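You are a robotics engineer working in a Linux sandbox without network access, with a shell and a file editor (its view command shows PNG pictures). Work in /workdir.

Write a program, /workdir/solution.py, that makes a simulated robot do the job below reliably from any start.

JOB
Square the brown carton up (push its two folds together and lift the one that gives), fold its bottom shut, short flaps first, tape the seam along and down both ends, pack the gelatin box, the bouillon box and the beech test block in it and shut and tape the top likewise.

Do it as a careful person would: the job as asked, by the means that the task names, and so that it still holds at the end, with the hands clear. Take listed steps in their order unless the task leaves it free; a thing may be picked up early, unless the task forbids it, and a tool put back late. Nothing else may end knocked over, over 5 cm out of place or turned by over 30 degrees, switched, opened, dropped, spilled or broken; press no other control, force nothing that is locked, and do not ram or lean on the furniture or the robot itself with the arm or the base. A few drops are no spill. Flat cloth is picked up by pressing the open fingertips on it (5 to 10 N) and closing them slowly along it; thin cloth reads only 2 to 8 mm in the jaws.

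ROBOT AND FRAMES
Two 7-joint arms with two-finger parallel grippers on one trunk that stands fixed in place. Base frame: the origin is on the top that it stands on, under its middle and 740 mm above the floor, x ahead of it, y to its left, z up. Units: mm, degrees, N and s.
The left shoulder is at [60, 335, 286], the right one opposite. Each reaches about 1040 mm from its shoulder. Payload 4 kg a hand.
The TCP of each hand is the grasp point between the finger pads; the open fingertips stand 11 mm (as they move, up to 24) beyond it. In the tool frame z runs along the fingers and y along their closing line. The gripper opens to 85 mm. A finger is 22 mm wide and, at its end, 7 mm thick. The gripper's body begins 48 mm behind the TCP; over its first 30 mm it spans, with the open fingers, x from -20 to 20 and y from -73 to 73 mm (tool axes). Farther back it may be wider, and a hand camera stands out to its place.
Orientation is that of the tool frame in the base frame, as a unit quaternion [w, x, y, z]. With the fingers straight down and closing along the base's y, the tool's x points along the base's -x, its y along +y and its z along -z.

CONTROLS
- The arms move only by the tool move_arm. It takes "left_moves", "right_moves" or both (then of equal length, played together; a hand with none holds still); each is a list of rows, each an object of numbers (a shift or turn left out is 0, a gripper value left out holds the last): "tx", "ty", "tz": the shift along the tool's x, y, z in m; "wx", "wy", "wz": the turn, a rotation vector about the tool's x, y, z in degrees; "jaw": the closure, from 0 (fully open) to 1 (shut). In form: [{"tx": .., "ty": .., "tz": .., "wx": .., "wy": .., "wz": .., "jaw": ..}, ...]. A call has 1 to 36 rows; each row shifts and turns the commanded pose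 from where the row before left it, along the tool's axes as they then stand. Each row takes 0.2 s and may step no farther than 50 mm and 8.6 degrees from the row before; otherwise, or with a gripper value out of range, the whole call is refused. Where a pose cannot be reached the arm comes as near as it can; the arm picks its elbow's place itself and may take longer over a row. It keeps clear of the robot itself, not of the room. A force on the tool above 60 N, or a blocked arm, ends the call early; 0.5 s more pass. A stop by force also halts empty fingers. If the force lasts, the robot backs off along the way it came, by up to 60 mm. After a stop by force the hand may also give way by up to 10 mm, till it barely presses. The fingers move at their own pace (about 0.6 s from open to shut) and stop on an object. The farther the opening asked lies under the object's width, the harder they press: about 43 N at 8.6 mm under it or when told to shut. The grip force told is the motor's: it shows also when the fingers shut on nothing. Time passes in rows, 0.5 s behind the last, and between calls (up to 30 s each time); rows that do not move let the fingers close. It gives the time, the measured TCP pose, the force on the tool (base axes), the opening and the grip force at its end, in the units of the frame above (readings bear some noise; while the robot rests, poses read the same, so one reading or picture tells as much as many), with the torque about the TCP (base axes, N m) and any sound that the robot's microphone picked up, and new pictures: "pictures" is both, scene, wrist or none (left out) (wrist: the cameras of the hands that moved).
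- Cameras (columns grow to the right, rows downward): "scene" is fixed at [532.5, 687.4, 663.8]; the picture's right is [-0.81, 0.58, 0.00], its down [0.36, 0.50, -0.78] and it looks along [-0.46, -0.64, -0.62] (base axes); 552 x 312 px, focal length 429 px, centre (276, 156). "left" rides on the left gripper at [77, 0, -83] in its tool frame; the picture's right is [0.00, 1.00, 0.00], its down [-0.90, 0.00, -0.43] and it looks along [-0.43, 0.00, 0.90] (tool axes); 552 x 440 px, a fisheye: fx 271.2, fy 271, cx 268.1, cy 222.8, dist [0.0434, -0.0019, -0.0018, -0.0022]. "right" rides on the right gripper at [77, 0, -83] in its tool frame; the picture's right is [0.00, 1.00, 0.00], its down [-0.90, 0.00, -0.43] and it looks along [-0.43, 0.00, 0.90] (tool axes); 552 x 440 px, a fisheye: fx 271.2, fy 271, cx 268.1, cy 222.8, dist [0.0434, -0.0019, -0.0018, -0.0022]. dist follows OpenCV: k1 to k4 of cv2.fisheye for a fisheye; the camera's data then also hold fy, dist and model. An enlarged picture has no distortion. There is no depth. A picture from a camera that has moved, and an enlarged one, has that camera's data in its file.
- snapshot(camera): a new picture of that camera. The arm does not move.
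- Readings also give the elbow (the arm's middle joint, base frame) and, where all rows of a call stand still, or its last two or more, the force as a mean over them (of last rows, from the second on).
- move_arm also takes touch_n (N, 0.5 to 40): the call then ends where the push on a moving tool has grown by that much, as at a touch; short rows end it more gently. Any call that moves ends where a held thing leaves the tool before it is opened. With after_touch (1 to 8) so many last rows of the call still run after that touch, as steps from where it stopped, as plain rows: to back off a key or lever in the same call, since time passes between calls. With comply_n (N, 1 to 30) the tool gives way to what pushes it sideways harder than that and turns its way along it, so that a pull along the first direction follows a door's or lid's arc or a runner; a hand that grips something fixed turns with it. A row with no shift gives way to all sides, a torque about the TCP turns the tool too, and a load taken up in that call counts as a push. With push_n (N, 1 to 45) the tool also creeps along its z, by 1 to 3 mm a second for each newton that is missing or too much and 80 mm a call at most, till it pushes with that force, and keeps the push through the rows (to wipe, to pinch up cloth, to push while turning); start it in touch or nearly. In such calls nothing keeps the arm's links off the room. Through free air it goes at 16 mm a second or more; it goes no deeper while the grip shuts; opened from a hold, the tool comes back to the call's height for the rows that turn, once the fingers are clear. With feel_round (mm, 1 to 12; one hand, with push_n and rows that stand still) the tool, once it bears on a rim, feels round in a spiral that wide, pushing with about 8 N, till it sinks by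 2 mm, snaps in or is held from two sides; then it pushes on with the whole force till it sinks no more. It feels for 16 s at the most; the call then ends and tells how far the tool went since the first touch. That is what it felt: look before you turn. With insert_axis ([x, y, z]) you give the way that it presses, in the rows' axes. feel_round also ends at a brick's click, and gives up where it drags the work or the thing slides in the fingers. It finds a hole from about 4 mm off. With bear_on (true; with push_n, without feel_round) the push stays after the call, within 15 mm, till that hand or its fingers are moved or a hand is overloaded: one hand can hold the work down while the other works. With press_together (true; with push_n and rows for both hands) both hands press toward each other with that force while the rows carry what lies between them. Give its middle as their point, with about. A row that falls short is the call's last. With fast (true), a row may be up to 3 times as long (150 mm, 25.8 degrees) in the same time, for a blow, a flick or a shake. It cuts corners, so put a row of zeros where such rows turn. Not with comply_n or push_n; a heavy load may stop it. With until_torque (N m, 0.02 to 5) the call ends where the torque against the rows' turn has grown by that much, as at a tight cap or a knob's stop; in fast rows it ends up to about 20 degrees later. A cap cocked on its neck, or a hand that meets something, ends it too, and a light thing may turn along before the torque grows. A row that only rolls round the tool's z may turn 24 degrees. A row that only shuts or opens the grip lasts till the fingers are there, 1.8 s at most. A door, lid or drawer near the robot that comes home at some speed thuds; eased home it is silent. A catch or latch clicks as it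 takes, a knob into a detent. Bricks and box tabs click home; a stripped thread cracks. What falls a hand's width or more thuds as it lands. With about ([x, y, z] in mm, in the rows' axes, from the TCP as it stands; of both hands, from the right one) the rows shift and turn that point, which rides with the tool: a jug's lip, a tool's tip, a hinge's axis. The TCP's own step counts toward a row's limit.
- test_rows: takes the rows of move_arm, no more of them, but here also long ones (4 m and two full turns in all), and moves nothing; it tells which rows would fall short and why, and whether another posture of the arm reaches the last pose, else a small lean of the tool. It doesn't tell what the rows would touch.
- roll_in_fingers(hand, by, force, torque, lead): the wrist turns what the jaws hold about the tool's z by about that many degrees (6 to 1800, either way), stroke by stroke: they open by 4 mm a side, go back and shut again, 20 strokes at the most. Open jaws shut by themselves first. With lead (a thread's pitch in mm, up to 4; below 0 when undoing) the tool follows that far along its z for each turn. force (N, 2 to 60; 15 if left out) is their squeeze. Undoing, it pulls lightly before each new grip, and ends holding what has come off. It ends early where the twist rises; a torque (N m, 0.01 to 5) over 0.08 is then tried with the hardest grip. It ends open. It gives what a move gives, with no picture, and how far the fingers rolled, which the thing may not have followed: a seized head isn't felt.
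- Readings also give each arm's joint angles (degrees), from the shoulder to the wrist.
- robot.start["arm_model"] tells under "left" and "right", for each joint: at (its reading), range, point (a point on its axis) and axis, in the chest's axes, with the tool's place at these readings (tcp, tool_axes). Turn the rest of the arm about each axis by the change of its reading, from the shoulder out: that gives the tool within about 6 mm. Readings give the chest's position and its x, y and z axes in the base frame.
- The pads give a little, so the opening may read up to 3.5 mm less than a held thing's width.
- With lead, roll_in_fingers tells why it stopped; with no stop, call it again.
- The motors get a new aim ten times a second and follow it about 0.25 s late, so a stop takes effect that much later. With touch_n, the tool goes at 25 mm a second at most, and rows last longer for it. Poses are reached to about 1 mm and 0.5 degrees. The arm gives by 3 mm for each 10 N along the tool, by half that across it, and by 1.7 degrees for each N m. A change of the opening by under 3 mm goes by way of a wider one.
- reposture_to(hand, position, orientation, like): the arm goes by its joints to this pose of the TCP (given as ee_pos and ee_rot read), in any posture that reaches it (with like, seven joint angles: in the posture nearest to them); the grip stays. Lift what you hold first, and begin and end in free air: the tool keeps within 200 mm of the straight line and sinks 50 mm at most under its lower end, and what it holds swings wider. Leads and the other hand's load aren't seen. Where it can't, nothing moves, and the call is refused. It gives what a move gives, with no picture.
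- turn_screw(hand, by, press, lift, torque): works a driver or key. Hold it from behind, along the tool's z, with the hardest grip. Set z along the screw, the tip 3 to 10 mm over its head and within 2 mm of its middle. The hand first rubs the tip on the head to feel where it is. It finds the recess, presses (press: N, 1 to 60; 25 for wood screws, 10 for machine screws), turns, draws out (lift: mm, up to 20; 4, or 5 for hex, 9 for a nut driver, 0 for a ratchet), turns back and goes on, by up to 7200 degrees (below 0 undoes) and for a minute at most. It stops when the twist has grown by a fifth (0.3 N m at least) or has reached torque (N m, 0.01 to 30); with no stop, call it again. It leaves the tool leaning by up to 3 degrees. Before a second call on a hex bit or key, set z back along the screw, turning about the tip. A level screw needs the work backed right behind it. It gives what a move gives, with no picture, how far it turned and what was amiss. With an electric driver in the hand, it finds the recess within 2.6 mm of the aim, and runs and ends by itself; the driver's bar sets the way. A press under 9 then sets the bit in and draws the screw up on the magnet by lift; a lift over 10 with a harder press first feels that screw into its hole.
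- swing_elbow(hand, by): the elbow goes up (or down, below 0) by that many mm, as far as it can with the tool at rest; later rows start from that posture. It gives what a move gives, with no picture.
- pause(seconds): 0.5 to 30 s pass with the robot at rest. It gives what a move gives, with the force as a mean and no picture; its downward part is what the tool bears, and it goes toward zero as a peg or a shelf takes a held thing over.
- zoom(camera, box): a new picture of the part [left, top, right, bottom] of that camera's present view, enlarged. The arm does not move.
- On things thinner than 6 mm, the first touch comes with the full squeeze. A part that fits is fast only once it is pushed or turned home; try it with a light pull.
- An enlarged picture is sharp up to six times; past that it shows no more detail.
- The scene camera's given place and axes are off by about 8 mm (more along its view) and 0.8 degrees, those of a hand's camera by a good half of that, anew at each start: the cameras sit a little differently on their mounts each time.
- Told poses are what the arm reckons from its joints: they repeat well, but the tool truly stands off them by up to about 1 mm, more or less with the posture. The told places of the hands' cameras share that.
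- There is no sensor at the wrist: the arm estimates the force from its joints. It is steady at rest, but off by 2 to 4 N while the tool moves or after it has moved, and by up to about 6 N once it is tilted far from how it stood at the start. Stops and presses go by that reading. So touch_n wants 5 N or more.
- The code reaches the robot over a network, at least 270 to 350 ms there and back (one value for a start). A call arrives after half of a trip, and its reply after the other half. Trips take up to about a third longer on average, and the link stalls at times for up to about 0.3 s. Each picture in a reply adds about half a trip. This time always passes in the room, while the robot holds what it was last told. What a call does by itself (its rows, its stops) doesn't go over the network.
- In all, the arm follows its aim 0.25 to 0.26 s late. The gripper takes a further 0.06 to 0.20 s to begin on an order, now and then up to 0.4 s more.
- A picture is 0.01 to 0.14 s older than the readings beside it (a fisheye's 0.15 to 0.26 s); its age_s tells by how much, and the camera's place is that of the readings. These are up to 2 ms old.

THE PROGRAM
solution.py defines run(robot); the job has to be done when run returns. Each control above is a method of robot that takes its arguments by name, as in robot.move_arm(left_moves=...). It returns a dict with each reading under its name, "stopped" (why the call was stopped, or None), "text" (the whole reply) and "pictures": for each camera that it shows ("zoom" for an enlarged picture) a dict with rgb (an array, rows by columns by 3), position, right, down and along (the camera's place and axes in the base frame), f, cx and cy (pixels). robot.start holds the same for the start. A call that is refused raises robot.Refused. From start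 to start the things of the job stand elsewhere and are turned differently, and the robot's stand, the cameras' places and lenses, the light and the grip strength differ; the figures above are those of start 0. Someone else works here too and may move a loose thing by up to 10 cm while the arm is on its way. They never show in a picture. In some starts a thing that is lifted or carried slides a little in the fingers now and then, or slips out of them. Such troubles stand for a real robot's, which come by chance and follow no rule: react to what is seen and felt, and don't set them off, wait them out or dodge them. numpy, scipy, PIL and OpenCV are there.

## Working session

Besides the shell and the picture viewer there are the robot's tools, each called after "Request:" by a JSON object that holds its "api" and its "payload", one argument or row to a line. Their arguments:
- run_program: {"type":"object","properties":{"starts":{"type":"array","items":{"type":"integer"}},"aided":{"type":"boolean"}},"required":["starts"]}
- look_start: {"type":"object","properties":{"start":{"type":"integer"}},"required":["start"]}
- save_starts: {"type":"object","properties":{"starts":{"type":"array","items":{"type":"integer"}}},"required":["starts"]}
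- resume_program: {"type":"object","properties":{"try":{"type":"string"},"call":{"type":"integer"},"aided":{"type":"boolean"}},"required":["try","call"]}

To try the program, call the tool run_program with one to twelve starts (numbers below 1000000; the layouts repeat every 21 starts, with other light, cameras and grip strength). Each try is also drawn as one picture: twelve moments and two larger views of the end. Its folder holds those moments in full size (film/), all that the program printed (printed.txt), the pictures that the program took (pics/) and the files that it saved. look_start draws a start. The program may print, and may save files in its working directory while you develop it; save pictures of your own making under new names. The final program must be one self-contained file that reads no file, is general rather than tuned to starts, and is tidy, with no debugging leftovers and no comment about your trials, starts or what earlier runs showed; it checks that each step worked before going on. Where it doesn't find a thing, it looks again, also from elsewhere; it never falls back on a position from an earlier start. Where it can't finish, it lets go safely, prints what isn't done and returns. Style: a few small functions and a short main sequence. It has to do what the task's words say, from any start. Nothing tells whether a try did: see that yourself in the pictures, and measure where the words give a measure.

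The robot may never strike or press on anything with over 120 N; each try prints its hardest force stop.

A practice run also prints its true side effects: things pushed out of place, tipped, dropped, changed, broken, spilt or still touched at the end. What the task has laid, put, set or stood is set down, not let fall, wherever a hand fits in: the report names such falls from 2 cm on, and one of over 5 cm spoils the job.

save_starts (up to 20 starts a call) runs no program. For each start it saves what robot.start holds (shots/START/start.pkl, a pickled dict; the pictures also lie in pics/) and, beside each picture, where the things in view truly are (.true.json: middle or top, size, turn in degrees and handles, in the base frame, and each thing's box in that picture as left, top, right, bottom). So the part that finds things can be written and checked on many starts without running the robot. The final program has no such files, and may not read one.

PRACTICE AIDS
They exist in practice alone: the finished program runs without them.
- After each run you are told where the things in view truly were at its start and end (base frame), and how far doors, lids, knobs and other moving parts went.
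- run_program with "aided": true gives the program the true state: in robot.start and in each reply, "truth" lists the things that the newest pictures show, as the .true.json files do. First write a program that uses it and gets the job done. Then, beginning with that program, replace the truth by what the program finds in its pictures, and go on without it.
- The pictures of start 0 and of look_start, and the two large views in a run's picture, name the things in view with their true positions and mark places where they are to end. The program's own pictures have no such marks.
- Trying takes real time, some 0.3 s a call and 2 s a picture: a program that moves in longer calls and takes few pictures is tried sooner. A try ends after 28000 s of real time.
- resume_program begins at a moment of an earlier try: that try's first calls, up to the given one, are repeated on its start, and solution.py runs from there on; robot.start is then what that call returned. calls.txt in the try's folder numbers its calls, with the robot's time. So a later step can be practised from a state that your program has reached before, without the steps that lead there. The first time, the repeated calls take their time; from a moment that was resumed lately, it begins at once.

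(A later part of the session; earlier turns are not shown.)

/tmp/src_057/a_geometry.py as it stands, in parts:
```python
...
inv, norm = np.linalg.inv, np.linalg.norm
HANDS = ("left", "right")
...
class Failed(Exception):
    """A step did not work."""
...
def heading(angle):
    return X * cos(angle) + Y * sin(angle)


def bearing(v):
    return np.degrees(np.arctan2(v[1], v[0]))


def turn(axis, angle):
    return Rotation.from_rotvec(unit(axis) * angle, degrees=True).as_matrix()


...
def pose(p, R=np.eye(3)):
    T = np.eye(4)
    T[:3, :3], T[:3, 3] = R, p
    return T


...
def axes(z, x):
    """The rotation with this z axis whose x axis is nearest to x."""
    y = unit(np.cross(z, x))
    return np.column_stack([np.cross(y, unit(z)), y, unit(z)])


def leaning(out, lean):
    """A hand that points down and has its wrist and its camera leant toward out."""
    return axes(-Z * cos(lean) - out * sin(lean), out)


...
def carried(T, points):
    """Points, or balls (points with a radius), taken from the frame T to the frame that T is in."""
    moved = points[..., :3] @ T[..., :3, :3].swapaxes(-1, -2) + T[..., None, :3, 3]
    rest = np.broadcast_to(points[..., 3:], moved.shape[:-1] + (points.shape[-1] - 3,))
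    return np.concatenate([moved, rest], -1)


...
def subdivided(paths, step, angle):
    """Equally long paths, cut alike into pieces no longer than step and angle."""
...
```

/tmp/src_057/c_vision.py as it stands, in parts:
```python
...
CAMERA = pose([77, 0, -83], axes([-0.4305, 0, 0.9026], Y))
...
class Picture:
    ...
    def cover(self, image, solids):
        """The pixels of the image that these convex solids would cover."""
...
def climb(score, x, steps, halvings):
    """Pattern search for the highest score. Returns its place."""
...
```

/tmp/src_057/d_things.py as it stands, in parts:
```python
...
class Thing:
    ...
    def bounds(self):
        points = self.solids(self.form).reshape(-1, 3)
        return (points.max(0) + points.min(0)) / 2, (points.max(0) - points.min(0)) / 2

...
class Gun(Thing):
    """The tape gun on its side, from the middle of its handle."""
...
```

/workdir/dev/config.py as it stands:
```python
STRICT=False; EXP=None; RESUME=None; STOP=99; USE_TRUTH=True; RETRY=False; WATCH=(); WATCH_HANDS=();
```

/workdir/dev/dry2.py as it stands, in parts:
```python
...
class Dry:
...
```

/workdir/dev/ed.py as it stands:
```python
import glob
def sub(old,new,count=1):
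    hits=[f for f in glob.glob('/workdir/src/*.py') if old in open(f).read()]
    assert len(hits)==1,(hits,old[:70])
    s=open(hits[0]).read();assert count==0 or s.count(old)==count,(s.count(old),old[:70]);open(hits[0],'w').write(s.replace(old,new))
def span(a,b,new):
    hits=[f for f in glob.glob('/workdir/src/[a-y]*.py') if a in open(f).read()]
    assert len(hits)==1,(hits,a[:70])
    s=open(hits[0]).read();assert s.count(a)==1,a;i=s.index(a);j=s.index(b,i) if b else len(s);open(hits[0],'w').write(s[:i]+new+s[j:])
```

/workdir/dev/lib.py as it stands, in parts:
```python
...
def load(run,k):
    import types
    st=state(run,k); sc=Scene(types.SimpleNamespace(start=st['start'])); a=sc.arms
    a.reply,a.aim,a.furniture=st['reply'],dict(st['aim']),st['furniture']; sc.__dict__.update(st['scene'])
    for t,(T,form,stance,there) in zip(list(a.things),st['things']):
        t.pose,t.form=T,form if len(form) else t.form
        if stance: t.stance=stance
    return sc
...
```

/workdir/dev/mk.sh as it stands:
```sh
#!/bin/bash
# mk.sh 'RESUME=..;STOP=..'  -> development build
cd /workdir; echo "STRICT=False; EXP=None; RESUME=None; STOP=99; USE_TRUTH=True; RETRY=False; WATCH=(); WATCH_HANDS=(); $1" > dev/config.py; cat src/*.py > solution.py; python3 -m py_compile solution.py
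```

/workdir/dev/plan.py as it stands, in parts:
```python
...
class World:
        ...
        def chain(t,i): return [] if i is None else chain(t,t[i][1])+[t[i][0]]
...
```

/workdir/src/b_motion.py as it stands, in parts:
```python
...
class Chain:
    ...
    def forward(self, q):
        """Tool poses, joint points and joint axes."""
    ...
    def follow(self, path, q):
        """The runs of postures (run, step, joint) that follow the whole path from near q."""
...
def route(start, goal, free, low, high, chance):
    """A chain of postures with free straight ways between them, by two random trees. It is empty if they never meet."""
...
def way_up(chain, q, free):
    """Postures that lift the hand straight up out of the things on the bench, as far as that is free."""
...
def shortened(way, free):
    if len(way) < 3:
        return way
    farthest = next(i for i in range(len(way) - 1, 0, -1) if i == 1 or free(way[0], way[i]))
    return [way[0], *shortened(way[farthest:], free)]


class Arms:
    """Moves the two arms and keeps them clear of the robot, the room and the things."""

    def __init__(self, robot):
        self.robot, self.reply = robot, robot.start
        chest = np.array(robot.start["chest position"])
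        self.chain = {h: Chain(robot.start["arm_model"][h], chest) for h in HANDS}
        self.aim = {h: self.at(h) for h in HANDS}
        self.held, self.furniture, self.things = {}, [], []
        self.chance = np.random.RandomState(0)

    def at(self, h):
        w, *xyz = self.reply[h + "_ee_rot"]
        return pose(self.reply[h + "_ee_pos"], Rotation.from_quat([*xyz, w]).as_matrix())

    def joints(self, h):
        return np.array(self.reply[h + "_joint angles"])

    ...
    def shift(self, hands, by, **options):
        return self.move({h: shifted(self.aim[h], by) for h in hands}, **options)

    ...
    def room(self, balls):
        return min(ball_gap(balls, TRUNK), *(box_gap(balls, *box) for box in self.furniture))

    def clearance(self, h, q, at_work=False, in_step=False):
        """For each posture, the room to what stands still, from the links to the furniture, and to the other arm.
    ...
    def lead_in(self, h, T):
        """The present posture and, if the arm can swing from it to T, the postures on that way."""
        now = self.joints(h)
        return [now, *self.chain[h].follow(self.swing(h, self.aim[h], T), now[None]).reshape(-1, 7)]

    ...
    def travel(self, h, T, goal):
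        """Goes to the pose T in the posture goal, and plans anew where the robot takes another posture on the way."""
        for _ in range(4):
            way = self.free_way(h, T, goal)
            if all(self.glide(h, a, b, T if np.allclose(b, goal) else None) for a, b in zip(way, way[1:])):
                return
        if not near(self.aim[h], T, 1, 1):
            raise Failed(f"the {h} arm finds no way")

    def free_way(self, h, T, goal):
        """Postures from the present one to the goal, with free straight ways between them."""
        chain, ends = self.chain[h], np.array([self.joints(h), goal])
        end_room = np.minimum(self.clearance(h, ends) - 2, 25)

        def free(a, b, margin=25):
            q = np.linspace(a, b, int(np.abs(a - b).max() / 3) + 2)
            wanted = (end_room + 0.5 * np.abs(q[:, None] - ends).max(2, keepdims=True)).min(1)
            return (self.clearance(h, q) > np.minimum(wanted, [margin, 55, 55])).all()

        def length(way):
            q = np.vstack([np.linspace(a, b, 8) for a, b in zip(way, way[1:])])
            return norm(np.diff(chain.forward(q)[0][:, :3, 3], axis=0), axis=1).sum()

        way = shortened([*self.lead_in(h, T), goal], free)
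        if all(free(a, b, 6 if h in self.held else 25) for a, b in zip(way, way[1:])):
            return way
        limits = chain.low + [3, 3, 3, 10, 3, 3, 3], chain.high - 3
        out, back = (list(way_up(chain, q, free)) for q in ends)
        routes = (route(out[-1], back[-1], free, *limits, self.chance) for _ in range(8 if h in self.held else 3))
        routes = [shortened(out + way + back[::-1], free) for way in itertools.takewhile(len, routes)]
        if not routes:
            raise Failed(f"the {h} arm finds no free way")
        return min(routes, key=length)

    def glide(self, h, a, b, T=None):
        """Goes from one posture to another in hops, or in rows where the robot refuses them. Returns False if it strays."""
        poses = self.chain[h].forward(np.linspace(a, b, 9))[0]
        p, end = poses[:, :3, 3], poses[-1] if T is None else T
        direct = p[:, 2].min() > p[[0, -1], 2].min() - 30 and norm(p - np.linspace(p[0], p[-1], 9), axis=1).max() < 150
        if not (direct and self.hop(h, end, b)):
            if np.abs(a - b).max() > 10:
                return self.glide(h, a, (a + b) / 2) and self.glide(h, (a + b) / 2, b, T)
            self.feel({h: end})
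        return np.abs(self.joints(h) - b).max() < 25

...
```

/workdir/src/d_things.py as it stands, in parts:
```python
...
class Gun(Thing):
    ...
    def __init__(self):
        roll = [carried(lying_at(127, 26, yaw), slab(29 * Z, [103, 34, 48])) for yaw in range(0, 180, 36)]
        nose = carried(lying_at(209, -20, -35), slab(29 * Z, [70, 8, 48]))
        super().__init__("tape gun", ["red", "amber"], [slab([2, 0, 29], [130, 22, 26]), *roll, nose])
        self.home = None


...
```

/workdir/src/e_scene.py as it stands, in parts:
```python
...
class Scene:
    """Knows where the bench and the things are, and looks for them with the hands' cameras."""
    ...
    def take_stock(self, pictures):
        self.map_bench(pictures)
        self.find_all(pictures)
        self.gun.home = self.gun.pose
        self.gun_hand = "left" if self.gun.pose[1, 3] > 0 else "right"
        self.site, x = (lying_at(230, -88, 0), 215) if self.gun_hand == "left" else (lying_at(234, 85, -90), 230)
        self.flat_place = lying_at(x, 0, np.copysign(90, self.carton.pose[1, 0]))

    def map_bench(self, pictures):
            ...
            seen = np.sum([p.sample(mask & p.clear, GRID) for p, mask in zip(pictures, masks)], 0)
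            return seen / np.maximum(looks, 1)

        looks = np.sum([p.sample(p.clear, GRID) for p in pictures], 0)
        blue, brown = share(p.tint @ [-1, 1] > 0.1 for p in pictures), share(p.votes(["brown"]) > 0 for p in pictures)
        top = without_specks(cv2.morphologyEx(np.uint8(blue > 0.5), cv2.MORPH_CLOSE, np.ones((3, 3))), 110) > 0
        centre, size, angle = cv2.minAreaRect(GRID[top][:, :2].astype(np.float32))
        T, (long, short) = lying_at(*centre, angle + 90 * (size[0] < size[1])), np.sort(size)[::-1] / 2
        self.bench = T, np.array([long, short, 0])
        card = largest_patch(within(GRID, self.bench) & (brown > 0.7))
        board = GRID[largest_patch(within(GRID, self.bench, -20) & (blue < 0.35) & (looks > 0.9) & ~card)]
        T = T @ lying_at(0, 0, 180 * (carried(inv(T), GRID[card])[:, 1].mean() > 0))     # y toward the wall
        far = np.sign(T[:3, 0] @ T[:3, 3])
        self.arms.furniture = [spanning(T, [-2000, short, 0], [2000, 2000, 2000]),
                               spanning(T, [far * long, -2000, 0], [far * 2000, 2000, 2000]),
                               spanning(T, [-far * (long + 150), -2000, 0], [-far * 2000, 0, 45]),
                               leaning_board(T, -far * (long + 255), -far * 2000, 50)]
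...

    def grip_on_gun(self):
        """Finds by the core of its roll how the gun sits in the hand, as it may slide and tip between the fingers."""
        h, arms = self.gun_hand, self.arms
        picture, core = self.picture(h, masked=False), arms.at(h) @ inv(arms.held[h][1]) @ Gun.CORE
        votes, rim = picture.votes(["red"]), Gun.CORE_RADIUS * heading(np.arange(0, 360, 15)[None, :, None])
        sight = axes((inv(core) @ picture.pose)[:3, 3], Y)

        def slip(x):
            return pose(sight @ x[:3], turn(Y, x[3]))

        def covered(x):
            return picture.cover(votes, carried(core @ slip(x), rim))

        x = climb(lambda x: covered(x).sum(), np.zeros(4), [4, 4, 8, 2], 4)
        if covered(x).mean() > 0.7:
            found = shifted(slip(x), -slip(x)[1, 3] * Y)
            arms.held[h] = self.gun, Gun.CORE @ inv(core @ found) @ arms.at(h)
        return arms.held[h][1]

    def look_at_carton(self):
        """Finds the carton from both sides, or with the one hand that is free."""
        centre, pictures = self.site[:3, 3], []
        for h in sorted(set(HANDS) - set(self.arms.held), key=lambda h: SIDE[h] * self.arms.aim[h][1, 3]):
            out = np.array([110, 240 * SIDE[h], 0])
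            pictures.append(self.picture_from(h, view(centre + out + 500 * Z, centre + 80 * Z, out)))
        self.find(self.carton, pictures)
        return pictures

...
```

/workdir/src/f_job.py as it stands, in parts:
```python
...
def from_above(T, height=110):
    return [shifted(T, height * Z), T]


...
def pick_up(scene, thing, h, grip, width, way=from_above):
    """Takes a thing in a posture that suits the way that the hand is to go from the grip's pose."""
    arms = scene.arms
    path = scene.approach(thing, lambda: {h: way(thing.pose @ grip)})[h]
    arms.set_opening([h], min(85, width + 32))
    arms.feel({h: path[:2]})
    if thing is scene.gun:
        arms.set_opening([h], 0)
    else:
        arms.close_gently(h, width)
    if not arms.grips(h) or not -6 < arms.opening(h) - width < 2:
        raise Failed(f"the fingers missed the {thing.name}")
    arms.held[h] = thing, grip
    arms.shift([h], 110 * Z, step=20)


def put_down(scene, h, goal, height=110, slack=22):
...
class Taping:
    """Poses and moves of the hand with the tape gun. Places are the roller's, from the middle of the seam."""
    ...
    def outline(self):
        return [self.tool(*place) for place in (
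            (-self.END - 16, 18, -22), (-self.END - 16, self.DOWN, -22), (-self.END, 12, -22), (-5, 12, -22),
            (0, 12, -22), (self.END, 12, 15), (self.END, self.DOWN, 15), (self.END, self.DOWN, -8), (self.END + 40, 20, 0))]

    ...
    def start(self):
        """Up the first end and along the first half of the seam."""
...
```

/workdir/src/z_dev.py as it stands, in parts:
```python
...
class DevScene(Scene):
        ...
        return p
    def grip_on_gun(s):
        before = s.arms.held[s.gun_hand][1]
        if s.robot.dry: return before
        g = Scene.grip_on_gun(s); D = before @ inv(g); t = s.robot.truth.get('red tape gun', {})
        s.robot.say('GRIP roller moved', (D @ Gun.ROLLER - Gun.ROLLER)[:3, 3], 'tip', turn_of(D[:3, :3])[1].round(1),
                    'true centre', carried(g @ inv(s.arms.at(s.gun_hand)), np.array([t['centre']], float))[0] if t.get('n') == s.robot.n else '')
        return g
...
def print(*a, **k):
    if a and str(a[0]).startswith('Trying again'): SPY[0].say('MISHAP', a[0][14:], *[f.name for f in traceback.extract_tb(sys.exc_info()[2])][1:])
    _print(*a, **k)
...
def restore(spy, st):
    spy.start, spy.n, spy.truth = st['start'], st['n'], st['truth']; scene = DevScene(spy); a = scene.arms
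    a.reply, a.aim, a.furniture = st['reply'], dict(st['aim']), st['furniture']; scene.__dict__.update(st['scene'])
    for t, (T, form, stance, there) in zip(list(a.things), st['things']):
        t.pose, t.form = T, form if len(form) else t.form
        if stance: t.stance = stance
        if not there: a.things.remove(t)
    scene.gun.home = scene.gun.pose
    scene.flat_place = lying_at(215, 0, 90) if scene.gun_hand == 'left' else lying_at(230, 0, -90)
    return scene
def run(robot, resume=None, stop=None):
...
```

```bash
cd /workdir; cat /tmp/a.py; cat dev/grip.py; cat dev/dry2.py; grep -h GRIP runs/057*/log.txt | head -40
```

```text
sys=__import__('sys'); sys.argv=['', '057*']; __name__='x'
exec(open('/workdir/dev/grip.py').read())
import types
for run,n,l in cases():
    h,s,b=pickle.load(open(f'/workdir/runs/{run}/shot{n:03d}.pkl','rb')); p=Picture(s,b[:0]).correct(*state(run,1)['scene']['calibration'][h])
    st=state(run,1)['start']; sc=Scene(types.SimpleNamespace(start=st)); c=st['pictures'][h]; cam=inv(sc.arms.at(h))@pose(c['position'],axes(c['along'],c['right']))
    T=p.told@inv(cam); sc.arms.at=lambda h:T; sc.picture=lambda h,masked:p; sc.gun_hand=h
    G=[pose([x,0,31],leaning(X,-lean)) for lean,x in ((45,28),(45,8),(52,-10),(58,-24),(68,-24),(25,28))]
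    g0=min(G,key=lambda g:np.abs(b[:,None,:3]-carried(T@inv(g),sc.gun.balls())[:,:3]).sum(2).min(0).sum()); sc.arms.held[h]=sc.gun,g0
    true=np.array(l.split('true centre')[1].strip(' []').split(),float); g=sc.grip_on_gun(); D=g0@inv(g)
    print(run[-2:],(true-[89.2,18.4,29])[::2].round(),'>',(carried(g@inv(g0),true[None])[0]-[89.2,18.4,29])[::2].round(),turn_of(D[:3,:3])[1].round(),end='; ')
exec(open('/workdir/dev/lib.py').read())
import os,re
def cases():
    for f in sorted(glob.glob('/workdir/runs/'+sys.argv[1]+'/log.txt')):
        L=open(f).read().split('\n'); n=0
        for l in L:
            if m:=re.match(r'  #(\d+)',l): n=int(m[1])
            if l.startswith('GRIP'): yield f.split('/')[3],n+1,l
if __name__=='__main__':
  for run,n,l in list(cases())[::3]:
    p=shot(run,n); grip=pose([28,0,31],leaning(X,-45)); core=p.told@inv(CAMERA)@inv(grip)@Gun.CORE
    votes,rim=p.votes(['red']),37*heading(np.arange(0,360,15)[None,:,None]); c=p.cover(votes,carried(core,rim))
    print(run[-2:],n,round(c.mean(),2),round((c==0).mean(),2),np.round(100*np.median(p.cover(p.tint,carried(core,rim)),0)),end='; ')
"""python3 dev/dry2.py RUNGLOB STEP [STOP]  |  python3 dev/dry2.py survey START"""
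import sys,glob,pickle
for f in sorted(glob.glob('/workdir/src/*.py')): exec(compile(open(f).read(),f,'exec'))
class Dry:
    class Refused(Exception): pass
    def __init__(s,start,reply):
        s.start=start;s.s=dict(reply,text='',stopped=None);s.ch={h:Chain(start['arm_model'][h],np.array(start['chest position'])) for h in HANDS}
    def set(s,h,q,T):
        *v,w=Rotation.from_matrix(T[:3,:3]).as_quat();s.s[h+'_joint angles']=list(q);s.s[h+'_ee_pos']=list(T[:3,3]);s.s[h+'_ee_rot']=[w,*v]
    def move_arm(s,**kw):
        s.s['text']=''
        for h in HANDS:
            rows=kw.get(h+'_moves')
            if not rows: continue
            w,*v=s.s[h+'_ee_rot'];T=pose(s.s[h+'_ee_pos'],Rotation.from_quat([*v,w]).as_matrix());q=np.array([s.s[h+'_joint angles']])
            for r in rows:
                T=T@pose([1000*r.get(k,0) for k in('tx','ty','tz')],Rotation.from_rotvec([r.get(k,0) for k in('wx','wy','wz')],degrees=True).as_matrix())
                q,ok=s.ch[h].solve(T,q,30)
                if not ok[0]: s.s['text']=f'!!!! {h} SHORT'
                bystanders(h,T)
                if 'jaw' in r:
                    s.s[h+'_grip_width']=round(85*(1-r['jaw']),1);f=sys._getframe()
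                    while f:
                        if f.f_code.co_name=='pick_up' and s.s[h+'_grip_width']<f.f_locals['width']: s.s[h+'_grip_width']=f.f_locals['width'];s.s[h+'_finger_force']=10
                        f=f.f_back
            s.set(h,q[0],T);n=len(rows)
        s.s['clock']+=0.2*n+0.8
        B=[s.ch[h].balls(np.array([s.s[h+'_joint angles']]),hand_balls(s.s[h+'_grip_width']))[0] for h in HANDS]
        g=min(ball_gap(*B),*[ball_gap(b[3:],TRUNK) for b in B])
        if g<10: s.s['text']+=f' !!!! gap {g:.0f}'
        if sys._getframe(3).f_code.co_name=='finish' and sys._getframe(3).f_locals.get('tilt')==2: s.s['text']+=' snap'
        return dict(s.s)
    def reposture_to(s,hand,position,orientation,like):
        s.s['clock']+=1.5+np.abs(np.array(like)-s.s[hand+'_joint angles']).max()/35
        w,*v=orientation;s.set(hand,like,pose(position,Rotation.from_quat([*v,w]).as_matrix()));return dict(s.s)
NEAR={}
def bystanders(h,T):
    f=sys._getframe();L={}
    while f: L[f.f_code.co_name]=f.f_locals;f=f.f_back
    if 'attempt' not in L: return
    scene=L['attempt']['scene'];mine=[L[k]['thing'] for k in('pick_up','put_down') if k in L]
    sets={'hand':carried(T,scene.arms.body(h))};c=scene.carton
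    if 'roll_over' in L and 'paths' in L['roll_over'] and len(L['move']['paths'][h])>5:
        S=c.solids(c.form);P=np.vstack([np.linspace(S[:,i],S[:,j],12).reshape(-1,3) for i,j in((0,4),(3,7),(2,6),(0,2),(4,6))])
        sets['carton']=np.c_[carried(T@inv(L['roll_over']['paths'][h][2])@c.pose,P),np.zeros(len(P))]
    for t in scene.arms.standing():
        if t is not c and t not in mine:
            for k,B in sets.items():
                g=box_gap(B,*t.box());key=(scene.step,k[0]+h[0],t.name[:3])
                if g<NEAR.get(key,15): NEAR[key]=round(g)
def give(s,h): return np.array([0,8*SIDE[h],6.])
Arms.give=give
def is_taped(*a): return True
DevScene.is_packed=lambda s,i,p: s.arms.things.remove(i) or True
def press(self,x,z,tilt,normal): self.arms.move({self.h:self.tool(x,z,tilt)},step=5,angle=3)
Taping.press=press
DevScene.fit=lambda s,t,p,g:(g[0],t.form) if p[0] is None else Scene.fit(s,t,p,g)
_reach=Arms.best_postures
def reach(s,paths):
    try: return _reach(s,paths)
    except Failed:
      for h,path in paths.items():
        path=subdivided([path],40,10)[0]
        ch=s.chain[h];seeds=np.random.RandomState(1).uniform(ch.low,ch.high,(200,7))*0.8;runs=ch.follow(path,seeds)
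        print('WHY',h,'runs',len(runs),'stretch',norm(np.array(path)[:,:3]@[0,0,-310,1]-ch.points[1],axis=1).round()[::max(1,len(path)//10)])
        if not len(runs): print('   prefix',[(k,len(ch.follow(path[:k],seeds))) for k in range(1,len(path)+1,max(1,len(path)//8))])
        else:
            res=[]
            for r in runs:
                B=ch.balls(r,s.body(h));res.append([ball_gap(B[:,3:],TRUNK).min(),ball_gap(B[:,3:],s.balls(OTHER[h])).min(),ball_gap(B[:,11:],B[:,:4]).min(),ball_gap(B[:,12:24],B[:,4:9]).min(),*[box_gap(B[:,1:],*b).min() for b in s.furniture],min(box_gap(B[:,1:12],*b).min() for b in [t.box() for t in s.standing()]),(B[:,:12,2]-B[:,:12,3]).min()])
            print('   trunk other self self2 furn*5 things table',np.round(max(res,key=min)))
      raise
Arms.best_postures=reach
if __name__=='__main__':
  if sys.argv[1]=='survey':
    for k in sys.argv[2:]:
        st=pickle.load(open(f'/workdir/shots/{k}/start.pkl','rb'));spy=Spy(Dry(st,st));arms=Arms(spy);t0=time.time()
        arms.furniture = [(pose(out * (reach + 1000)), np.array([1000, 1000, height])) for out, reach, height in
                          ((X, 610, 2000), (-X, 90, 2000), (Y, 700, 2000), (-Y, 700, 2000), (X, 380, 280))]
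        arms.move({h: shifted(arms.aim[h], (400 - arms.aim[h][2, 3]) * Z) for h in HANDS})
        for h in sorted(HANDS, key=lambda h: SIDE[h] * arms.aim[h][1, 3]):
            arms.rest(OTHER[h])
            for T in survey_views(h): arms.reach(h,[T])
        print(k,spy.n,arms.reply['clock'],time.time()-t0)
  else:
    for d in sorted(glob.glob('/workdir/runs/'+sys.argv[1])):
        k=int(sys.argv[2]);st=pickle.load(open(d+f'/state{k:02d}.pkl','rb'));print(d,end=' ')
        run(Dry(st['start'],st['reply']),(d.split('/')[-1],k),int(sys.argv[3]) if len(sys.argv)>3 else 99)
        print(*[l[:170] for l in open('/tmp/log.txt') if '!!!!' in l][:4],end='')
GRIP roller moved [0. 0. 0.] tip 0.0 true centre [94.8 17.3 29.1]
GRIP roller moved [0. 0. 0.] tip 0.0 true centre [94.3 17.3 29.5]
GRIP roller moved [0. 0. 0.] tip 0.0 true centre [93.2 17.5 24.3]
GRIP roller moved [0. 0. 0.] tip 0.0 true centre [87.9 17.3 28.7]
GRIP roller moved [0. 0. 0.] tip 0.0 true centre [88.5 17.9 28.3]
GRIP roller moved [0. 0. 0.] tip 0.0 true centre [99.6 16.7 27.4]
GRIP roller moved [0. 0. 0.] tip 0.0 true centre [80.9 17.1 29.1]
GRIP roller moved [0. 0. 0.] tip 0.0 true centre [81.5 17.3 29. ]
GRIP roller moved [0. 0. 0.] tip 0.0 true centre [81.3 16.6 29. ]
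GRIP roller moved [0. 0. 0.] tip 0.0 true centre [83.4 16.8 29.3]
GRIP roller moved [0. 0. 0.] tip 0.0 true centre [83.6 16.9 28.1]
GRIP roller moved [0. 0. 0.] tip 0.0 true centre [83.8 16.8 29. ]
GRIP roller moved [0. 0. 0.] tip 0.0 true centre [83.8 16.9 25.7]
GRIP roller moved [0. 0. 0.] tip 0.0 true centre [84.2 17.8 26.5]
GRIP roller moved [0. 0. 0.] tip 0.0 true centre [85.2 17.3 27.4]
GRIP roller moved [0. 0. 0.] tip 0.0 true centre [85.8 16.1 31.6]
GRIP roller moved [0. 0. 0.] tip 0.0 true centre [88.8 17.4 39.5]
GRIP roller moved [0. 0. 0.] tip 0.0 true centre [89.  16.4 37.4]
GRIP roller moved [0. 0. 0.] tip 0.0 true centre [82.1 17.5 28.7]
GRIP roller moved [0. 0. 0.] tip 0.0 true centre [82.1 17.4 28.6]
GRIP roller moved [0. 0. 0.] tip 0.0 true centre [85.9 17.5 24.6]
GRIP roller moved [0. 0. 0.] tip 0.0 true centre [83.7 17.  28.5]
GRIP roller moved [0. 0. 0.] tip 0.0 true centre [83.1 17.3 27.8]
GRIP roller moved [0. 0. 0.] tip 0.0 true centre [83.6 16.8 28.8]
GRIP roller moved [0. 0. 0.] tip 0.0 true centre [83.5 17.9 28.4]
GRIP roller moved [0. 0. 0.] tip 0.0 true centre [83.4 18.1 28.8]
GRIP roller moved [0. 0. 0.] tip 0.0 true centre [83.7 17.5 28.1]
```

```bash
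cd /workdir; sed -i "s/c=st\['pictures'\]\[h\]; cam=inv(sc.arms.at(h))@pose(c\['position'\],axes(c\['along'\],c\['right'\]))/cam=CAMERA/" /tmp/a.py; OMP_NUM_THREADS=1 python3 /tmp/a.py; python3 - <<'E'
exec(open('/workdir/dev/lib.py').read())
import types
st=pickle.load(open('/workdir/shots/0/start.pkl','rb'));a=Arms(types.SimpleNamespace(start=st))
np.set_printoptions(precision=4)
for h in HANDS:
    c=st['pictures'][h];print(inv(CAMERA)@inv(a.at(h))@pose(c['position'],axes(c['along'],c['right'])))
E
```

```text
22 [6. 0.] > [1. 1.] 0.0; 22 [5. 0.] > [0. 1.] 0.0; 22 [ 4. -5.] > [-1.  0.] 4.0; 22 [-1. -0.] > [-1.  1.] 0.0; 22 [-1. -1.] > [0. 0.] 0.0; 22 [10. -2.] > [-1. -0.] -0.0; 25 [-8.  0.] > [-5.  7.] 1.0; 25 [-8.  0.] > [-5.  7.] 1.0; 25 [-8.  0.] > [-5.  7.] -0.0; 25 [-6.  0.] > [-5.  7.] 1.0; 25 [-6. -1.] > [-5.  7.] 1.0; 25 [-5.  0.] > [-5.  8.] 0.0; 26 [-5. -3.] > [ 2. -8.] 3.0; 26 [-5. -2.] > [ 3. -8.] 3.0; 26 [-4. -2.] > [ 2. -7.] 1.0; 27 [-3.  3.] > [-1.  0.] -4.0; 27 [-0. 10.] > [-1.  2.] -11.0; 27 [-0.  8.] > [-1.  1.] -13.0; 33 [-7. -0.] > [-0.  3.] 1.0; 33 [-7. -0.] > [-0.  2.] 1.0; 33 [-3. -4.] > [-1.  3.] 4.0; 39 [-6. -0.] > [-2.  1.] 0.0; 39 [-6. -1.] > [-3.  0.] 1.0; 39 [-6. -0.] > [-2.  1.] 0.0; 40 [-6. -1.] > [-6. -0.] 1.0; 40 [-6. -0.] > [-6.  0.] 1.0; 40 [-6. -1.] > [-6. -1.] 1.0; [[ 1.      0.0009  0.0001  0.3   ]
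 [-0.0009  1.     -0.0001  0.3097]
 [-0.0001  0.0001  1.     -0.1847]
 [ 0.      0.      0.      1.    ]]
[[ 1.      0.0004  0.0002 -0.4   ]
 [-0.0004  1.      0.0001 -0.2805]
 [-0.0002 -0.0001  1.      1.7497]
 [ 0.      0.      0.      1.    ]]
```

```bash
cd /workdir; for f in runs/05[5-7]*/log.txt; do grep -B1 'MISHAP.*left the fingers' $f | grep -v '^--' | sed -E "s|^|${f:5:11} |; s/ +/ /g" | cut -c1-170; done; echo; grep -h MISHAP runs/057*/log.txt | grep -v 'left the fingers' | cut -c1-150 | sort | uniq -c | sort -rn | head -30
```

```text
056_start12 #225 t=668 hop l[214 53 345] q=[ -34 60 -125 118 -147 -61 -23] off=1 
056_start12 MISHAP the tape gun left the fingers. tape_seam reach travel <genexpr> glide hop reposture check_hold
057_start33 #237 t=779 l[-317. 431.8 138.2] F[ 1 -3 2] w=0.0/21 stopped in row 6 (left hand): the held thing left the tool; the commanded pose is now the 
057_start33 MISHAP the tape gun left the fingers. tape_seam pick_up shift move check_hold
057_start35 #186 t=577 hop r[ 199 -544 395] q=[ 6 -49 40 116 16 69 34] off=1 stopped (right hand): the held thing left the tool; the commanded pose is now the measured on
057_start35 MISHAP the tape gun left the fingers. tape_seam reach travel <genexpr> glide glide hop reposture check_hold
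057_start37 #32 t=114 hop l[ 16 -176 141] q=[ 61 55 -68 86 52 74 78] off=39 stopped (left hand): the held thing left the tool; the commanded pose is now the measured one 
057_start37 MISHAP the bouillon box left the fingers. set_aside shift_item put_down reach travel <genexpr> glide hop reposture check_hold
057_start37 #83 t=308 r[ 251.7 -212.1 133. ] F[ 0 -1 1] w=53.5/0 stopped in row 6 (right hand): the held thing left the tool; the commanded pose is now the
057_start37 MISHAP the beech test block left the fingers. recover set_aside shift_item pick_up shift move check_hold

      9 MISHAP out of reach for the right and the left arm. fold_flaps bend_flaps approach reach best_postures
      4 MISHAP out of reach for the left and the right arm. stand_on_its_top roll_over approach reach best_postures
      2 MISHAP the right arm finds no free way. turn_upright roll_over look_at_carton picture_from reach travel free_way
      1 MISHAP the tape gun is nowhere to be seen. recover find_all find
      1 MISHAP the roller does not bear on the carton. tape_seam finish press
      1 MISHAP the long flaps jam on the short ones. fold_flaps
      1 MISHAP the left arm finds no free way. set_aside shift_item rest withdraw reach travel free_way
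      1 MISHAP the fingers missed the bouillon box. set_aside shift_item pick_up
      1 MISHAP the carton is nowhere to be seen. recover find
      1 MISHAP the beech test block is not where it was. set_aside shift_item pick_up approach
      1 MISHAP no arm can reach the bouillon box. pack first
      1 MISHAP a move ended early (out of reach). set_aside shift_item put_down reach travel <genexpr> glide glide glide glide feel move
      1 MISHAP a move ended early (out of reach). recover set_aside shift_item put_down reach travel <genexpr> glide glide glide glide feel move
```

```bash
cd /workdir; cat > dev/carry.py <<'E'
"""carry.py RUN FROM TO : where held things travel in a dry run"""
import sys;sys.path.insert(0,'/workdir/dev')
import dry2
from dry2 import *
V=len(sys.argv)>4 and sys.argv[4]=='v'
SC=[];RISK={}
def inside(sc,p):
    T,half=sc.bench;return (half[:2]-np.abs(carried(inv(T),p)[...,:2])).min(-1)
_hop=Arms.hop
def hop(s,h,T,q):
    if h in s.held:
        t,g=s.held[h];G=s.chain[h].forward(np.linspace(s.joints(h),q,9))[0]@inv(g);c=(G@np.r_[t.bounds()[0],1])[:,:3]
        dt=1.1+np.abs(q-s.joints(h)).max()/21;m=inside(SC[0],c);tilt=np.degrees(np.arccos(np.clip(G[:,2,2],-1,1)))
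        r=RISK.setdefault((SC[0].step,t.name[:3]),[0,0,0,0]);r[0]+=dt;r[1]+=dt*np.mean(m<20+0.15*c[:,2]);r[2]+=dt*np.mean(tilt>45);r[3]=max(r[3],c[:,2].max())
        if V: print(f'  {dt:.1f}s',c[-1].round(),'in',m.min().round(),'tilt',tilt[-1].round(),'yaw',round(bearing(G[-1,:3,0])),np.round(q))
    return _hop(s,h,T,q)
Arms.hop=hop
_restore=dry2.restore
def restore(spy,st):
    sc=_restore(spy,st);SC.append(sc)
    if st['n']<45: c=copy(sc);c.map_bench=c.find_all=lambda p:0;c.take_stock([]);sc.site,sc.flat_place=c.site,c.flat_place
    exec(' '.join(sys.argv[5:]),globals(),dict(sc=sc));return sc
dry2.restore=restore
d=sys.argv[1];k=int(sys.argv[2]);st=pickle.load(open(f'/workdir/runs/{d}/state{k:02d}.pkl','rb'));print(d[-7:],end=' ' if not V else '\n')
run(Dry(st['start'],st['reply']),(d,k),int(sys.argv[3]))
print(*[f'[{k[0]}{k[1]} {v[0]:.0f}s edge{v[1]:.0f} tilt{v[2]:.0f} z{v[3]:.0f}]' for k,v in RISK.items() if k[1]=='tap' or v[1]>1.5 or v[3]>290])
E
export OMP_NUM_THREADS=1; for r in 057_start22 057_start25 057_start35; do python3 dev/carry.py $r 10 11 v; done 2>&1 | sed -E 's/ +/ /g; s/\. / /g'
```

```text
start22
 2.2s [316 297 183.] in 12.0 tilt 38.0 yaw 168 [ 10 18 19 107 -14 72 -142.]
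 2.2s [232 6 379.] in -3.0 tilt 75.0 yaw 159 [ 33 -1 2 96 -35 78 -138.]
 2.7s [ 82 -84 363.] in 96.0 tilt 89.0 yaw 166 [ 67 -7 8 110 -43 56 -127.]
 1.8s [ 77 -94 346.] in 246.0 tilt 90.0 yaw -178 [ 56 -11 -6 117 -45 44 -136.]
 2.5s [461 274 170.] in -170.0 tilt 47.0 yaw 173 [ 15 39 36 82 -35 88 -125.]
 2.5s [168 518 163.] in -133.0 tilt 12.0 yaw -179 [ 5 37 57 111 -6 72 -123.]
 1.6s [ 97 499 139.] in 160.0 tilt 0.0 yaw -171 [ 1 46 58 118 -6 67 -127.]
reached 11 call 225 clock 708 real 3
[10tap 15s edge7 tilt9 z379]
start25
 3.0s [212 479 155.] in -156.0 tilt 38.0 yaw -151 [ -61 22 -9 111 -6 70 -138.]
 3.0s [159 25 404.] in -156.0 tilt 76.0 yaw 176 [ -23 9 -46 103 -46 90 -140.]
 2.5s [ 82 -95 346.] in 200.0 tilt 90.0 yaw -175 [ -2 -19 -46 116 -61 60 -122.]
 3.1s [470 526 186.] in -373.0 tilt 54.0 yaw 178 [ -40 34 -10 76 -10 76 -126.]
 3.1s [-93 694 182.] in -380.0 tilt 25.0 yaw -156 [ -81 25 15 97 14 65 -115.]
 2.1s [-281 426 139.] in -91.0 tilt 0.0 yaw -126 [ -95 37 35 118 30 49 -131.]
reached 11 call 277 clock 829 real 4
[10tap 17s edge11 tilt9 z404]
start35
 3.5s [ 324 -511 391.] in 142.0 tilt 25.0 yaw 6 [ 16 -36 36 107 19 76 32.]
 3.5s [328 -3 428.] in 209.0 tilt 38.0 yaw 51 [ 34 3 -14 72 0 98 3.]
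 4.0s [228 234 370.] in 238.0 tilt 88.0 yaw 90 [ 34 46 -46 40 -17 104 -59.]
 1.7s [228 231 346.] in 238.0 tilt 90.0 yaw 92 [ 38 52 -51 32 -10 110 -71.]
 4.6s [ 226 -450 306.] in 270.0 tilt 44.0 yaw -19 [-23 -28 1 116 12 86 16.]
 4.6s [ 187 -485 139.] in 181.0 tilt 0.0 yaw 4 [ -0 -87 75 142 44 64 47.]
reached 11 call 222 clock 660 real 3
[10tap 22s edge0 tilt8 z448]
```

```bash
cd /workdir; cp -r src /tmp/src_058a; cat > /tmp/e.py <<'E'
import sys;sys.path.insert(0,'/workdir/dev')
from ed import *
span('''    def grip_on_gun(self):''','''    def look_at_carton''','''    def core_in_hand(self):
        """Where the red core of the gun's roll shows, in the frame of the hand that holds the gun."""
        h, arms = self.gun_hand, self.arms
        picture, core = self.picture(h, masked=False), inv(arms.held[h][1]) @ self.gun.core
        votes, rim = picture.votes(["red"]), Gun.CORE_RADIUS * heading(np.arange(0, 360, 15)[None, :, None])
        sight = axes((inv(core) @ CAMERA)[:3, 3], Y)

        def slipped(x):
            return core @ pose(sight @ x[:3], turn(Y, x[3]))

        def covered(x):
            return picture.cover(votes, carried(arms.at(h) @ slipped(x), rim))

        x = climb(lambda x: covered(x).sum(), np.zeros(4), [4, 4, 8, 2], 4)
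        return slipped(x) if covered(x).mean() > 0.7 else core

    def grip_on_gun(self):
        """Looks how the gun sits in the hand, as it may slide and tip between the fingers."""
        grip = self.gun.core @ inv(self.core_in_hand())
        self.arms.held[self.gun_hand] = self.gun, grip
        return grip

''')
sub('''        self.home = None
''','''        self.home, self.core = None, self.CORE
''')
sub('''    arms.held[h] = thing, grip
    arms.shift([h], 110 * Z, step=20)''','''    arms.held[h] = thing, grip
    if thing is scene.gun:
        thing.core = grip @ scene.core_in_hand()
    arms.shift([h], 110 * Z, step=20)''')
sub('''class Arms:
''','''def eased(way, cost, free, chance):
    """The way cut into short stretches, whose ends are then moved one by one to where they cost less."""
    way = [way[0], *(q for a, b in zip(way, way[1:]) for q in np.linspace(a, b, int(np.abs(a - b).max() / 20) + 2)[1:])]
    for i in 30 * list(range(1, len(way) - 1)):
        before, now, after = way[i - 1:i + 2]
        trials = now + chance.randn(60, 7) * np.linspace(0, 8, 60)[:, None]
        order = np.argsort(cost(np.vstack([np.linspace(before, trials, 4), np.linspace(trials, after, 4)])))
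        way[i] = next((q for q in trials[order[:min(order.argmin(), 4)]] if free(before, q) and free(q, after)), now)
    return way


class Arms:
''')
sub('''        self.held, self.furniture, self.things = {}, [], []
''','''        self.held, self.furniture, self.things, self.bench = {}, [], [], None
''')
sub('''            way = self.free_way(h, T, goal)
''','''            way = self.free_way(h, T, goal)
''')
span('''    def free_way(self''','''    def glide''','''    def hazard(self, h, q):
        """How much is at stake on ways (step, way, joint) if the held thing falls: from high up, tilted or off the bench."""
        (thing, grip), (bench, half) = self.held[h], self.bench
        T = self.chain[h].forward(q.reshape(-1, 7))[0].reshape(*q.shape[:2], 4, 4) @ inv(grip) @ pose(thing.bounds()[0])
        overhang = (np.abs(inv(bench) @ T)[..., :2, 3] - half[:2]).max(-1)
        harm = 0.6 + T[..., 2, 3] / 800 - T[..., 2, 2] / 2 + np.clip(1 + overhang / 120, 0, 1.2)
        steps = norm(np.diff(T[..., :3, 3], axis=0), axis=-1) + 2 * norm(np.diff(q, axis=0), axis=-1)
        return ((harm[1:] + harm[:-1]) * steps).sum(0)

    def free_way(self, h, T, goal):
        """Postures from the present one to the goal, with free straight ways between them."""
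        chain, ends = self.chain[h], np.array([self.joints(h), goal])
        end_room = np.minimum(self.clearance(h, ends) - 2, 25)
        low, high = np.minimum(chain.low + 3, ends.min(0)), np.maximum(chain.high - 3, ends.max(0))

        def free(a, b, margin=25):
            q = np.linspace(a, b, int(np.abs(a - b).max() / 3) + 2)
            wanted = (end_room + 0.5 * np.abs(q[:, None] - ends).max(2, keepdims=True)).min(1)
            return np.allclose(q, q.clip(low, high)) and (self.clearance(h, q) > np.minimum(wanted, [margin, 55, 55])).all()

        def length(way):
            q = np.vstack([np.linspace(a, b, 8) for a, b in zip(way, way[1:])])
            return norm(np.diff(chain.forward(q)[0][:, :3, 3], axis=0), axis=1).sum()

        way = shortened([*self.lead_in(h, T), goal], free)
        if not all(free(a, b, 6 if h in self.held else 25) for a, b in zip(way, way[1:])):
            out, back = (list(way_up(chain, q, free)) for q in ends)
            routes = (route(out[-1], back[-1], free, low, high, self.chance) for _ in range(8 if h in self.held else 3))
            routes = [shortened(out + way + back[::-1], free) for way in itertools.takewhile(len, routes)]
            if not routes:
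                raise Failed(f"the {h} arm finds no free way")
            way = min(routes, key=length)
        return eased(way, partial(self.hazard, h), free, self.chance) if h in self.held else way

''')
sub('''        self.bench = T, np.array([long, short, 0])''','''        self.bench = self.arms.bench = T, np.array([long, short, 0])''')
sub('''    scene.gun.home = scene.gun.pose
''','''    scene.gun.home, a.bench = scene.gun.pose, scene.bench
''')
sub('''    def grip_on_gun(s):''','''    def core_in_hand(s):
        return inv(s.arms.held[s.gun_hand][1]) @ s.gun.core if s.robot.dry else Scene.core_in_hand(s)
    def grip_on_gun(s):''')
E
python3 /tmp/e.py; sed -i 's/    return sc$/    a.bench=sc.bench; sc.gun.home=sc.gun.pose\n    return sc/' dev/lib.py; dev/mk.sh '';export OMP_NUM_THREADS=1; for r in 057_start22 057_start25 057_start35; do python3 dev/carry.py $r 10 11 v; done 2>&1 | sed -E 's/ +/ /g; s/\. / /g'
```

```text
start22
 1.8s [265 389 148.] in 63.0 tilt 25.0 yaw 175 [ 3 25 24 111 -7 71 -143.]
 2.0s [247 176 189.] in 52.0 tilt 44.0 yaw 157 [ 21 20 10 110 -22 75 -136.]
 1.8s [163 98 199.] in 81.0 tilt 42.0 yaw 154 [ 35 19 7 113 -28 75 -147.]
 2.0s [ 94 -58 315.] in 165.0 tilt 74.0 yaw 159 [ 50 1 -1 110 -43 63 -143.]
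 1.5s [ 84 -77 332.] in 234.0 tilt 82.0 yaw 164 [ 55 -5 -1 113 -43 54 -141.]
 1.6s [ 77 -94 346.] in 244.0 tilt 90.0 yaw -178 [ 56 -11 -6 117 -45 44 -136.]
 2.2s [427 128 231.] in -125.0 tilt 56.0 yaw 168 [ 22 39 28 74 -42 99 -128.]
 2.1s [281 217 197.] in -99.0 tilt 35.0 yaw 165 [ 24 37 30 96 -25 95 -133.]
 2.2s [143 486 134.] in 47.0 tilt 11.0 yaw 177 [ 4 46 51 114 -7 72 -119.]
 1.5s [ 97 499 139.] in 185.0 tilt 0.0 yaw -171 [ 1 46 58 118 -6 67 -127.]
reached 11 call 228 clock 713 real 5
[10tap 19s edge5 tilt8 z378]
start25
 2.0s [-64 411 118.] in 88.0 tilt 19.0 yaw -132 [ -82 37 12 126 15 62 -139.]
 1.8s [118 534 129.] in -129.0 tilt 30.0 yaw -146 [ -69 25 -1 112 2 66 -137.]
 1.9s [278 395 193.] in -157.0 tilt 46.0 yaw -156 [ -53 20 -16 109 -14 74 -138.]
 2.0s [189 181 232.] in -145.0 tilt 57.0 yaw -175 [ -38 20 -35 122 -26 74 -136.]
 1.8s [147 109 240.] in 69.0 tilt 56.0 yaw 174 [ -24 8 -40 124 -33 70 -141.]
 2.1s [ 96 -36 305.] in 149.0 tilt 77.0 yaw 175 [ -7 -8 -44 121 -54 65 -134.]
 1.7s [ 82 -95 346.] in 288.0 tilt 90.0 yaw -175 [ -2 -19 -46 116 -61 60 -122.]
 1.8s [438 144 252.] in -82.0 tilt 62.0 yaw 167 [ -8 42 -24 67 -19 94 -141.]
 2.2s [317 315 174.] in -119.0 tilt 40.0 yaw 175 [ -21 42 -14 89 -8 90 -145.]
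 2.1s [217 429 141.] in -133.0 tilt 34.0 yaw -168 [ -42 41 -7 101 -2 83 -141.]
 2.1s [133 506 129.] in -130.0 tilt 34.0 yaw -153 [ -64 37 -2 105 1 78 -130.]
 1.9s [-64 412 115.] in -119.0 tilt 26.0 yaw -135 [ -77 47 15 121 13 66 -133.]
 1.6s [-131 405 99.] in 87.0 tilt 14.0 yaw -124 [ -88 43 24 123 17 56 -134.]
 1.7s [-281 426 139.] in 140.0 tilt 0.0 yaw -126 [ -95 37 35 118 30 49 -131.]
reached 11 call 285 clock 842 real 6
[10tap 27s edge15 tilt11 z378]
start35
 2.2s [ 244 -411 177.] in 235.0 tilt 13.0 yaw 23 [ 20 -57 66 142 25 55 49.]
 2.3s [ 321 -322 267.] in 309.0 tilt 16.0 yaw 33 [ 33 -42 41 133 11 58 35.]
 2.2s [ 387 -238 382.] in 245.0 tilt 27.0 yaw 40 [ 38 -27 18 110 12 68 27.]
 2.3s [316 -2 383.] in 245.0 tilt 29.0 yaw 54 [41 -8 -8 94 2 76 8.]
 1.8s [274 117 361.] in 316.0 tilt 34.0 yaw 63 [ 43 8 -17 82 -3 79 -1.]
 1.8s [256 171 358.] in 301.0 tilt 43.0 yaw 64 [ 41 20 -26 68 -4 87 -14.]
 1.6s [253 184 359.] in 288.0 tilt 54.0 yaw 65 [ 37 27 -32 60 -8 94 -24.]
 2.0s [246 196 357.] in 276.0 tilt 72.0 yaw 69 [ 35 37 -37 50 -13 102 -42.]
 1.7s [234 219 348.] in 253.0 tilt 85.0 yaw 86 [ 36 47 -42 40 -16 107 -55.]
 1.8s [228 231 346.] in 241.0 tilt 90.0 yaw 92 [ 38 52 -51 32 -10 110 -71.]
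 2.2s [ 244 -138 360.] in 312.0 tilt 70.0 yaw 62 [-38 9 -62 88 -14 110 -3.]
 2.0s [ 250 -152 345.] in 316.0 tilt 55.0 yaw 32 [-28 -10 -48 94 -10 104 6.]
 2.2s [ 253 -191 320.] in 322.0 tilt 36.0 yaw 20 [-14 -32 -24 113 -12 87 14.]
 1.9s [ 253 -266 289.] in 325.0 tilt 30.0 yaw 13 [ -8 -39 -7 126 -6 78 19.]
 2.3s [ 252 -376 254.] in 324.0 tilt 26.0 yaw 7 [ -3 -42 19 134 6 69 27.]
 2.1s [ 223 -443 231.] in 277.0 tilt 21.0 yaw 0 [ 1 -51 39 136 17 67 27.]
 1.8s [ 203 -460 188.] in 260.0 tilt 13.0 yaw 4 [ 4 -65 53 142 30 63 33.]
 2.1s [ 187 -485 139.] in 235.0 tilt 0.0 yaw 4 [ -0 -87 75 142 44 64 47.]
reached 11 call 234 clock 680 real 5
[10tap 36s edge0 tilt12 z392]
```

```bash
cd /workdir; cat > /tmp/b.py <<'E'
exec(open('/workdir/dev/lib.py').read())
sc=load('057_start25',10);a=sc.arms;h='left';ch=a.chain[h];gun=sc.gun
print([ (t.name[:3],t.pose[:2,3].round()) for t in a.things]); T,half=a.furniture[-1];print(T[:3,3],half)
def fam(runs,room):
    out={}
    for r,m in zip(runs,room):
        k=tuple(np.sign(r[0][[1,5]]).astype(int))+(int(np.round(r[0][2]/120)),)
        if m>out.get(k,(-99,))[0]: out[k]=(round(m),r[0].round().astype(int),r[-1].round().astype(int))
    for k,v in sorted(out.items()): print('  ',k,*v)
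seeds=np.random.RandomState(0).uniform(ch.low,ch.high,(1500,7))*0.95
for lean,x in ((45,28),(25,28)):
    grip=pose([x,0,31],leaning(X,-lean));a.held={h:(gun,grip)}
    for name,path in (('home',from_above(gun.pose@grip)),('tape',Taping(sc,grip).outline())):
        runs=ch.follow(subdivided([path],40,10)[0],seeds);room=a.clearance(h,runs.reshape(-1,7),True,True).reshape(len(runs),-1).min(1)
        print(lean,name,path[0][:3,3],(path[0]@[0,0,-310,1])[:3]);fam(runs[room>0],room[room>0])
E
OMP_NUM_THREADS=1 python3 /tmp/b.py | sed -E 's/np.int64//g; s/ +/ /g'
```

```text
[('car', array([238., -82.])), ('tap', array([-244., 509.])), ('gel', array([ 15., -176.])), ('bou', array([-176., 96.])), ('bee', array([416., -14.]))]
[-353.5 -80.3 94.6] [228.6 125. 152.5]
45 home [-260.2 486.2 141. ] [-131.3 663.5 360.2]
 ((-1), (-1), -1) 119 [ 62 -34 -172 118 -133 -57 35] [ 64 -50 -169 119 -127 -43 21]
 ((-1), (-1), 0) 18 [ 96 -105 -55 116 117 -90 151] [ 100 -119 -64 117 104 -90 141]
 ((-1), (-1), 1) 119 [ 19 -49 122 119 -112 -92 9] [ 25 -63 132 120 -101 -87 -3]
 ((-1), (1), -1) 119 [ 89 -42 -132 117 21 44 -118] [ 85 -58 -138 118 16 30 -123]
 ((-1), (1), 0) 22 [ 96 -105 -55 116 -63 89 -29] [ 100 -118 -65 117 -75 89 -39]
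 ((-1), (1), 1) 119 [ 44 -35 162 118 56 67 -156] [ 47 -51 167 119 66 58 -172]
 ((1), (-1), -1) 114 [-159 52 -61 116 -113 -97 7] [-154 66 -52 117 -102 -92 -4]
 ((1), (-1), 0) 120 [ -82 45 57 119 -169 -43 70] [ -88 60 47 120 -175 -30 65]
 ((1), (-1), 1) 119 [-77 53 69 119 175 -43 87] [-83 65 56 120 166 -31 84]
 ((1), (1), 0) 119 [ -88 41 47 119 21 45 -121] [ -92 57 41 120 16 31 -126]
 ((1), (1), 1) 119 [-72 66 85 119 -28 48 -68] [-77 76 70 120 -40 39 -71]
45 tape [115.2 -90.2 399.8] [153.5 132.9 611.5]
 ((-1), (-1), 0) 58 [ 132 -22 46 119 -175 -31 -6] [ 165 -60 94 64 -170 -76 22]
 ((-1), (1), 0) 58 [ 31 -12 -26 117 -50 47 -132] [ 14 39 -4 62 -52 91 -123]
 ((1), (-1), -1) 58 [ -62 15 -136 117 161 -34 20] [ -6 49 -55 61 163 -78 38]
 ((1), (-1), 1) 58 [164 29 135 119 113 -76 66] [172 -46 129 63 159 -79 42]
 ((1), (1), -1) 58 [ -96 12 -160 117 -36 40 -143] [-146 -44 -135 61 -79 112 -114]
 ((1), (1), 1) 58 [ 159 31 134 119 -69 81 -112] [ 171 -47 126 63 -20 79 -139]
25 home [-260.2 486.2 141. ] [-183.2 592.2 422. ]
 ((-1), (-1), -1) 120 [ 75 -29 -137 118 -171 -40 83] [ 68 -44 -145 123 -175 -21 80]
 ((-1), (-1), 0) 107 [ 87 -90 -58 118 114 -94 163] [ 89 -103 -69 122 100 -92 159]
 ((-1), (-1), 1) 119 [ 9 -31 132 121 -126 -62 34] [ 18 -46 143 125 -107 -53 15]
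 ((-1), (1), -1) 119 [ 47 -23 -175 119 33 45 -122] [ 52 -39 -168 124 42 27 -136]
 ((-1), (1), 0) 104 [ 86 -93 -55 118 -67 98 -15] [ 88 -106 -66 122 -81 96 -21]
 ((-1), (1), 1) 119 [ 12 -29 137 120 53 60 -143] [ 20 -44 147 125 71 50 -164]
 ((1), (-1), -1) 119 [-174 38 -60 118 -121 -72 27] [-166 52 -49 123 -105 -64 10]
 ((1), (-1), 0) 120 [-100 28 45 120 -171 -40 81] [-108 43 35 125 -175 -21 77]
 ((1), (-1), 1) 119 [-83 46 80 121 151 -46 122] [-93 55 61 125 136 -30 126]
 ((1), (1), -1) 119 [-175 40 -62 118 60 74 -154] [-167 53 -51 123 75 66 -170]
 ((1), (1), 0) 119 [-173 37 -59 118 58 71 -152] [-165 51 -47 123 74 63 -169]
 ((1), (1), 1) 119 [-82 49 83 121 -34 49 -53] [-91 58 65 125 -50 33 -48]Traceback (most recent call last):
  File "/tmp/b.py", line 14, in <module>
    runs=ch.follow(subdivided([path],40,10)[0],seeds);room=a.clearance(h,runs.reshape(-1,7),True,True).reshape(len(runs),-1).min(1)
                                                           ~~~~~~~~~~~~~~~~~~~~~~~~~~~~~~~~~~~~~~~~~~~~~~~~~~~^^^^^^^^^^^^^^
ValueError: cannot reshape array of size 0 into shape (0,newaxis)
```

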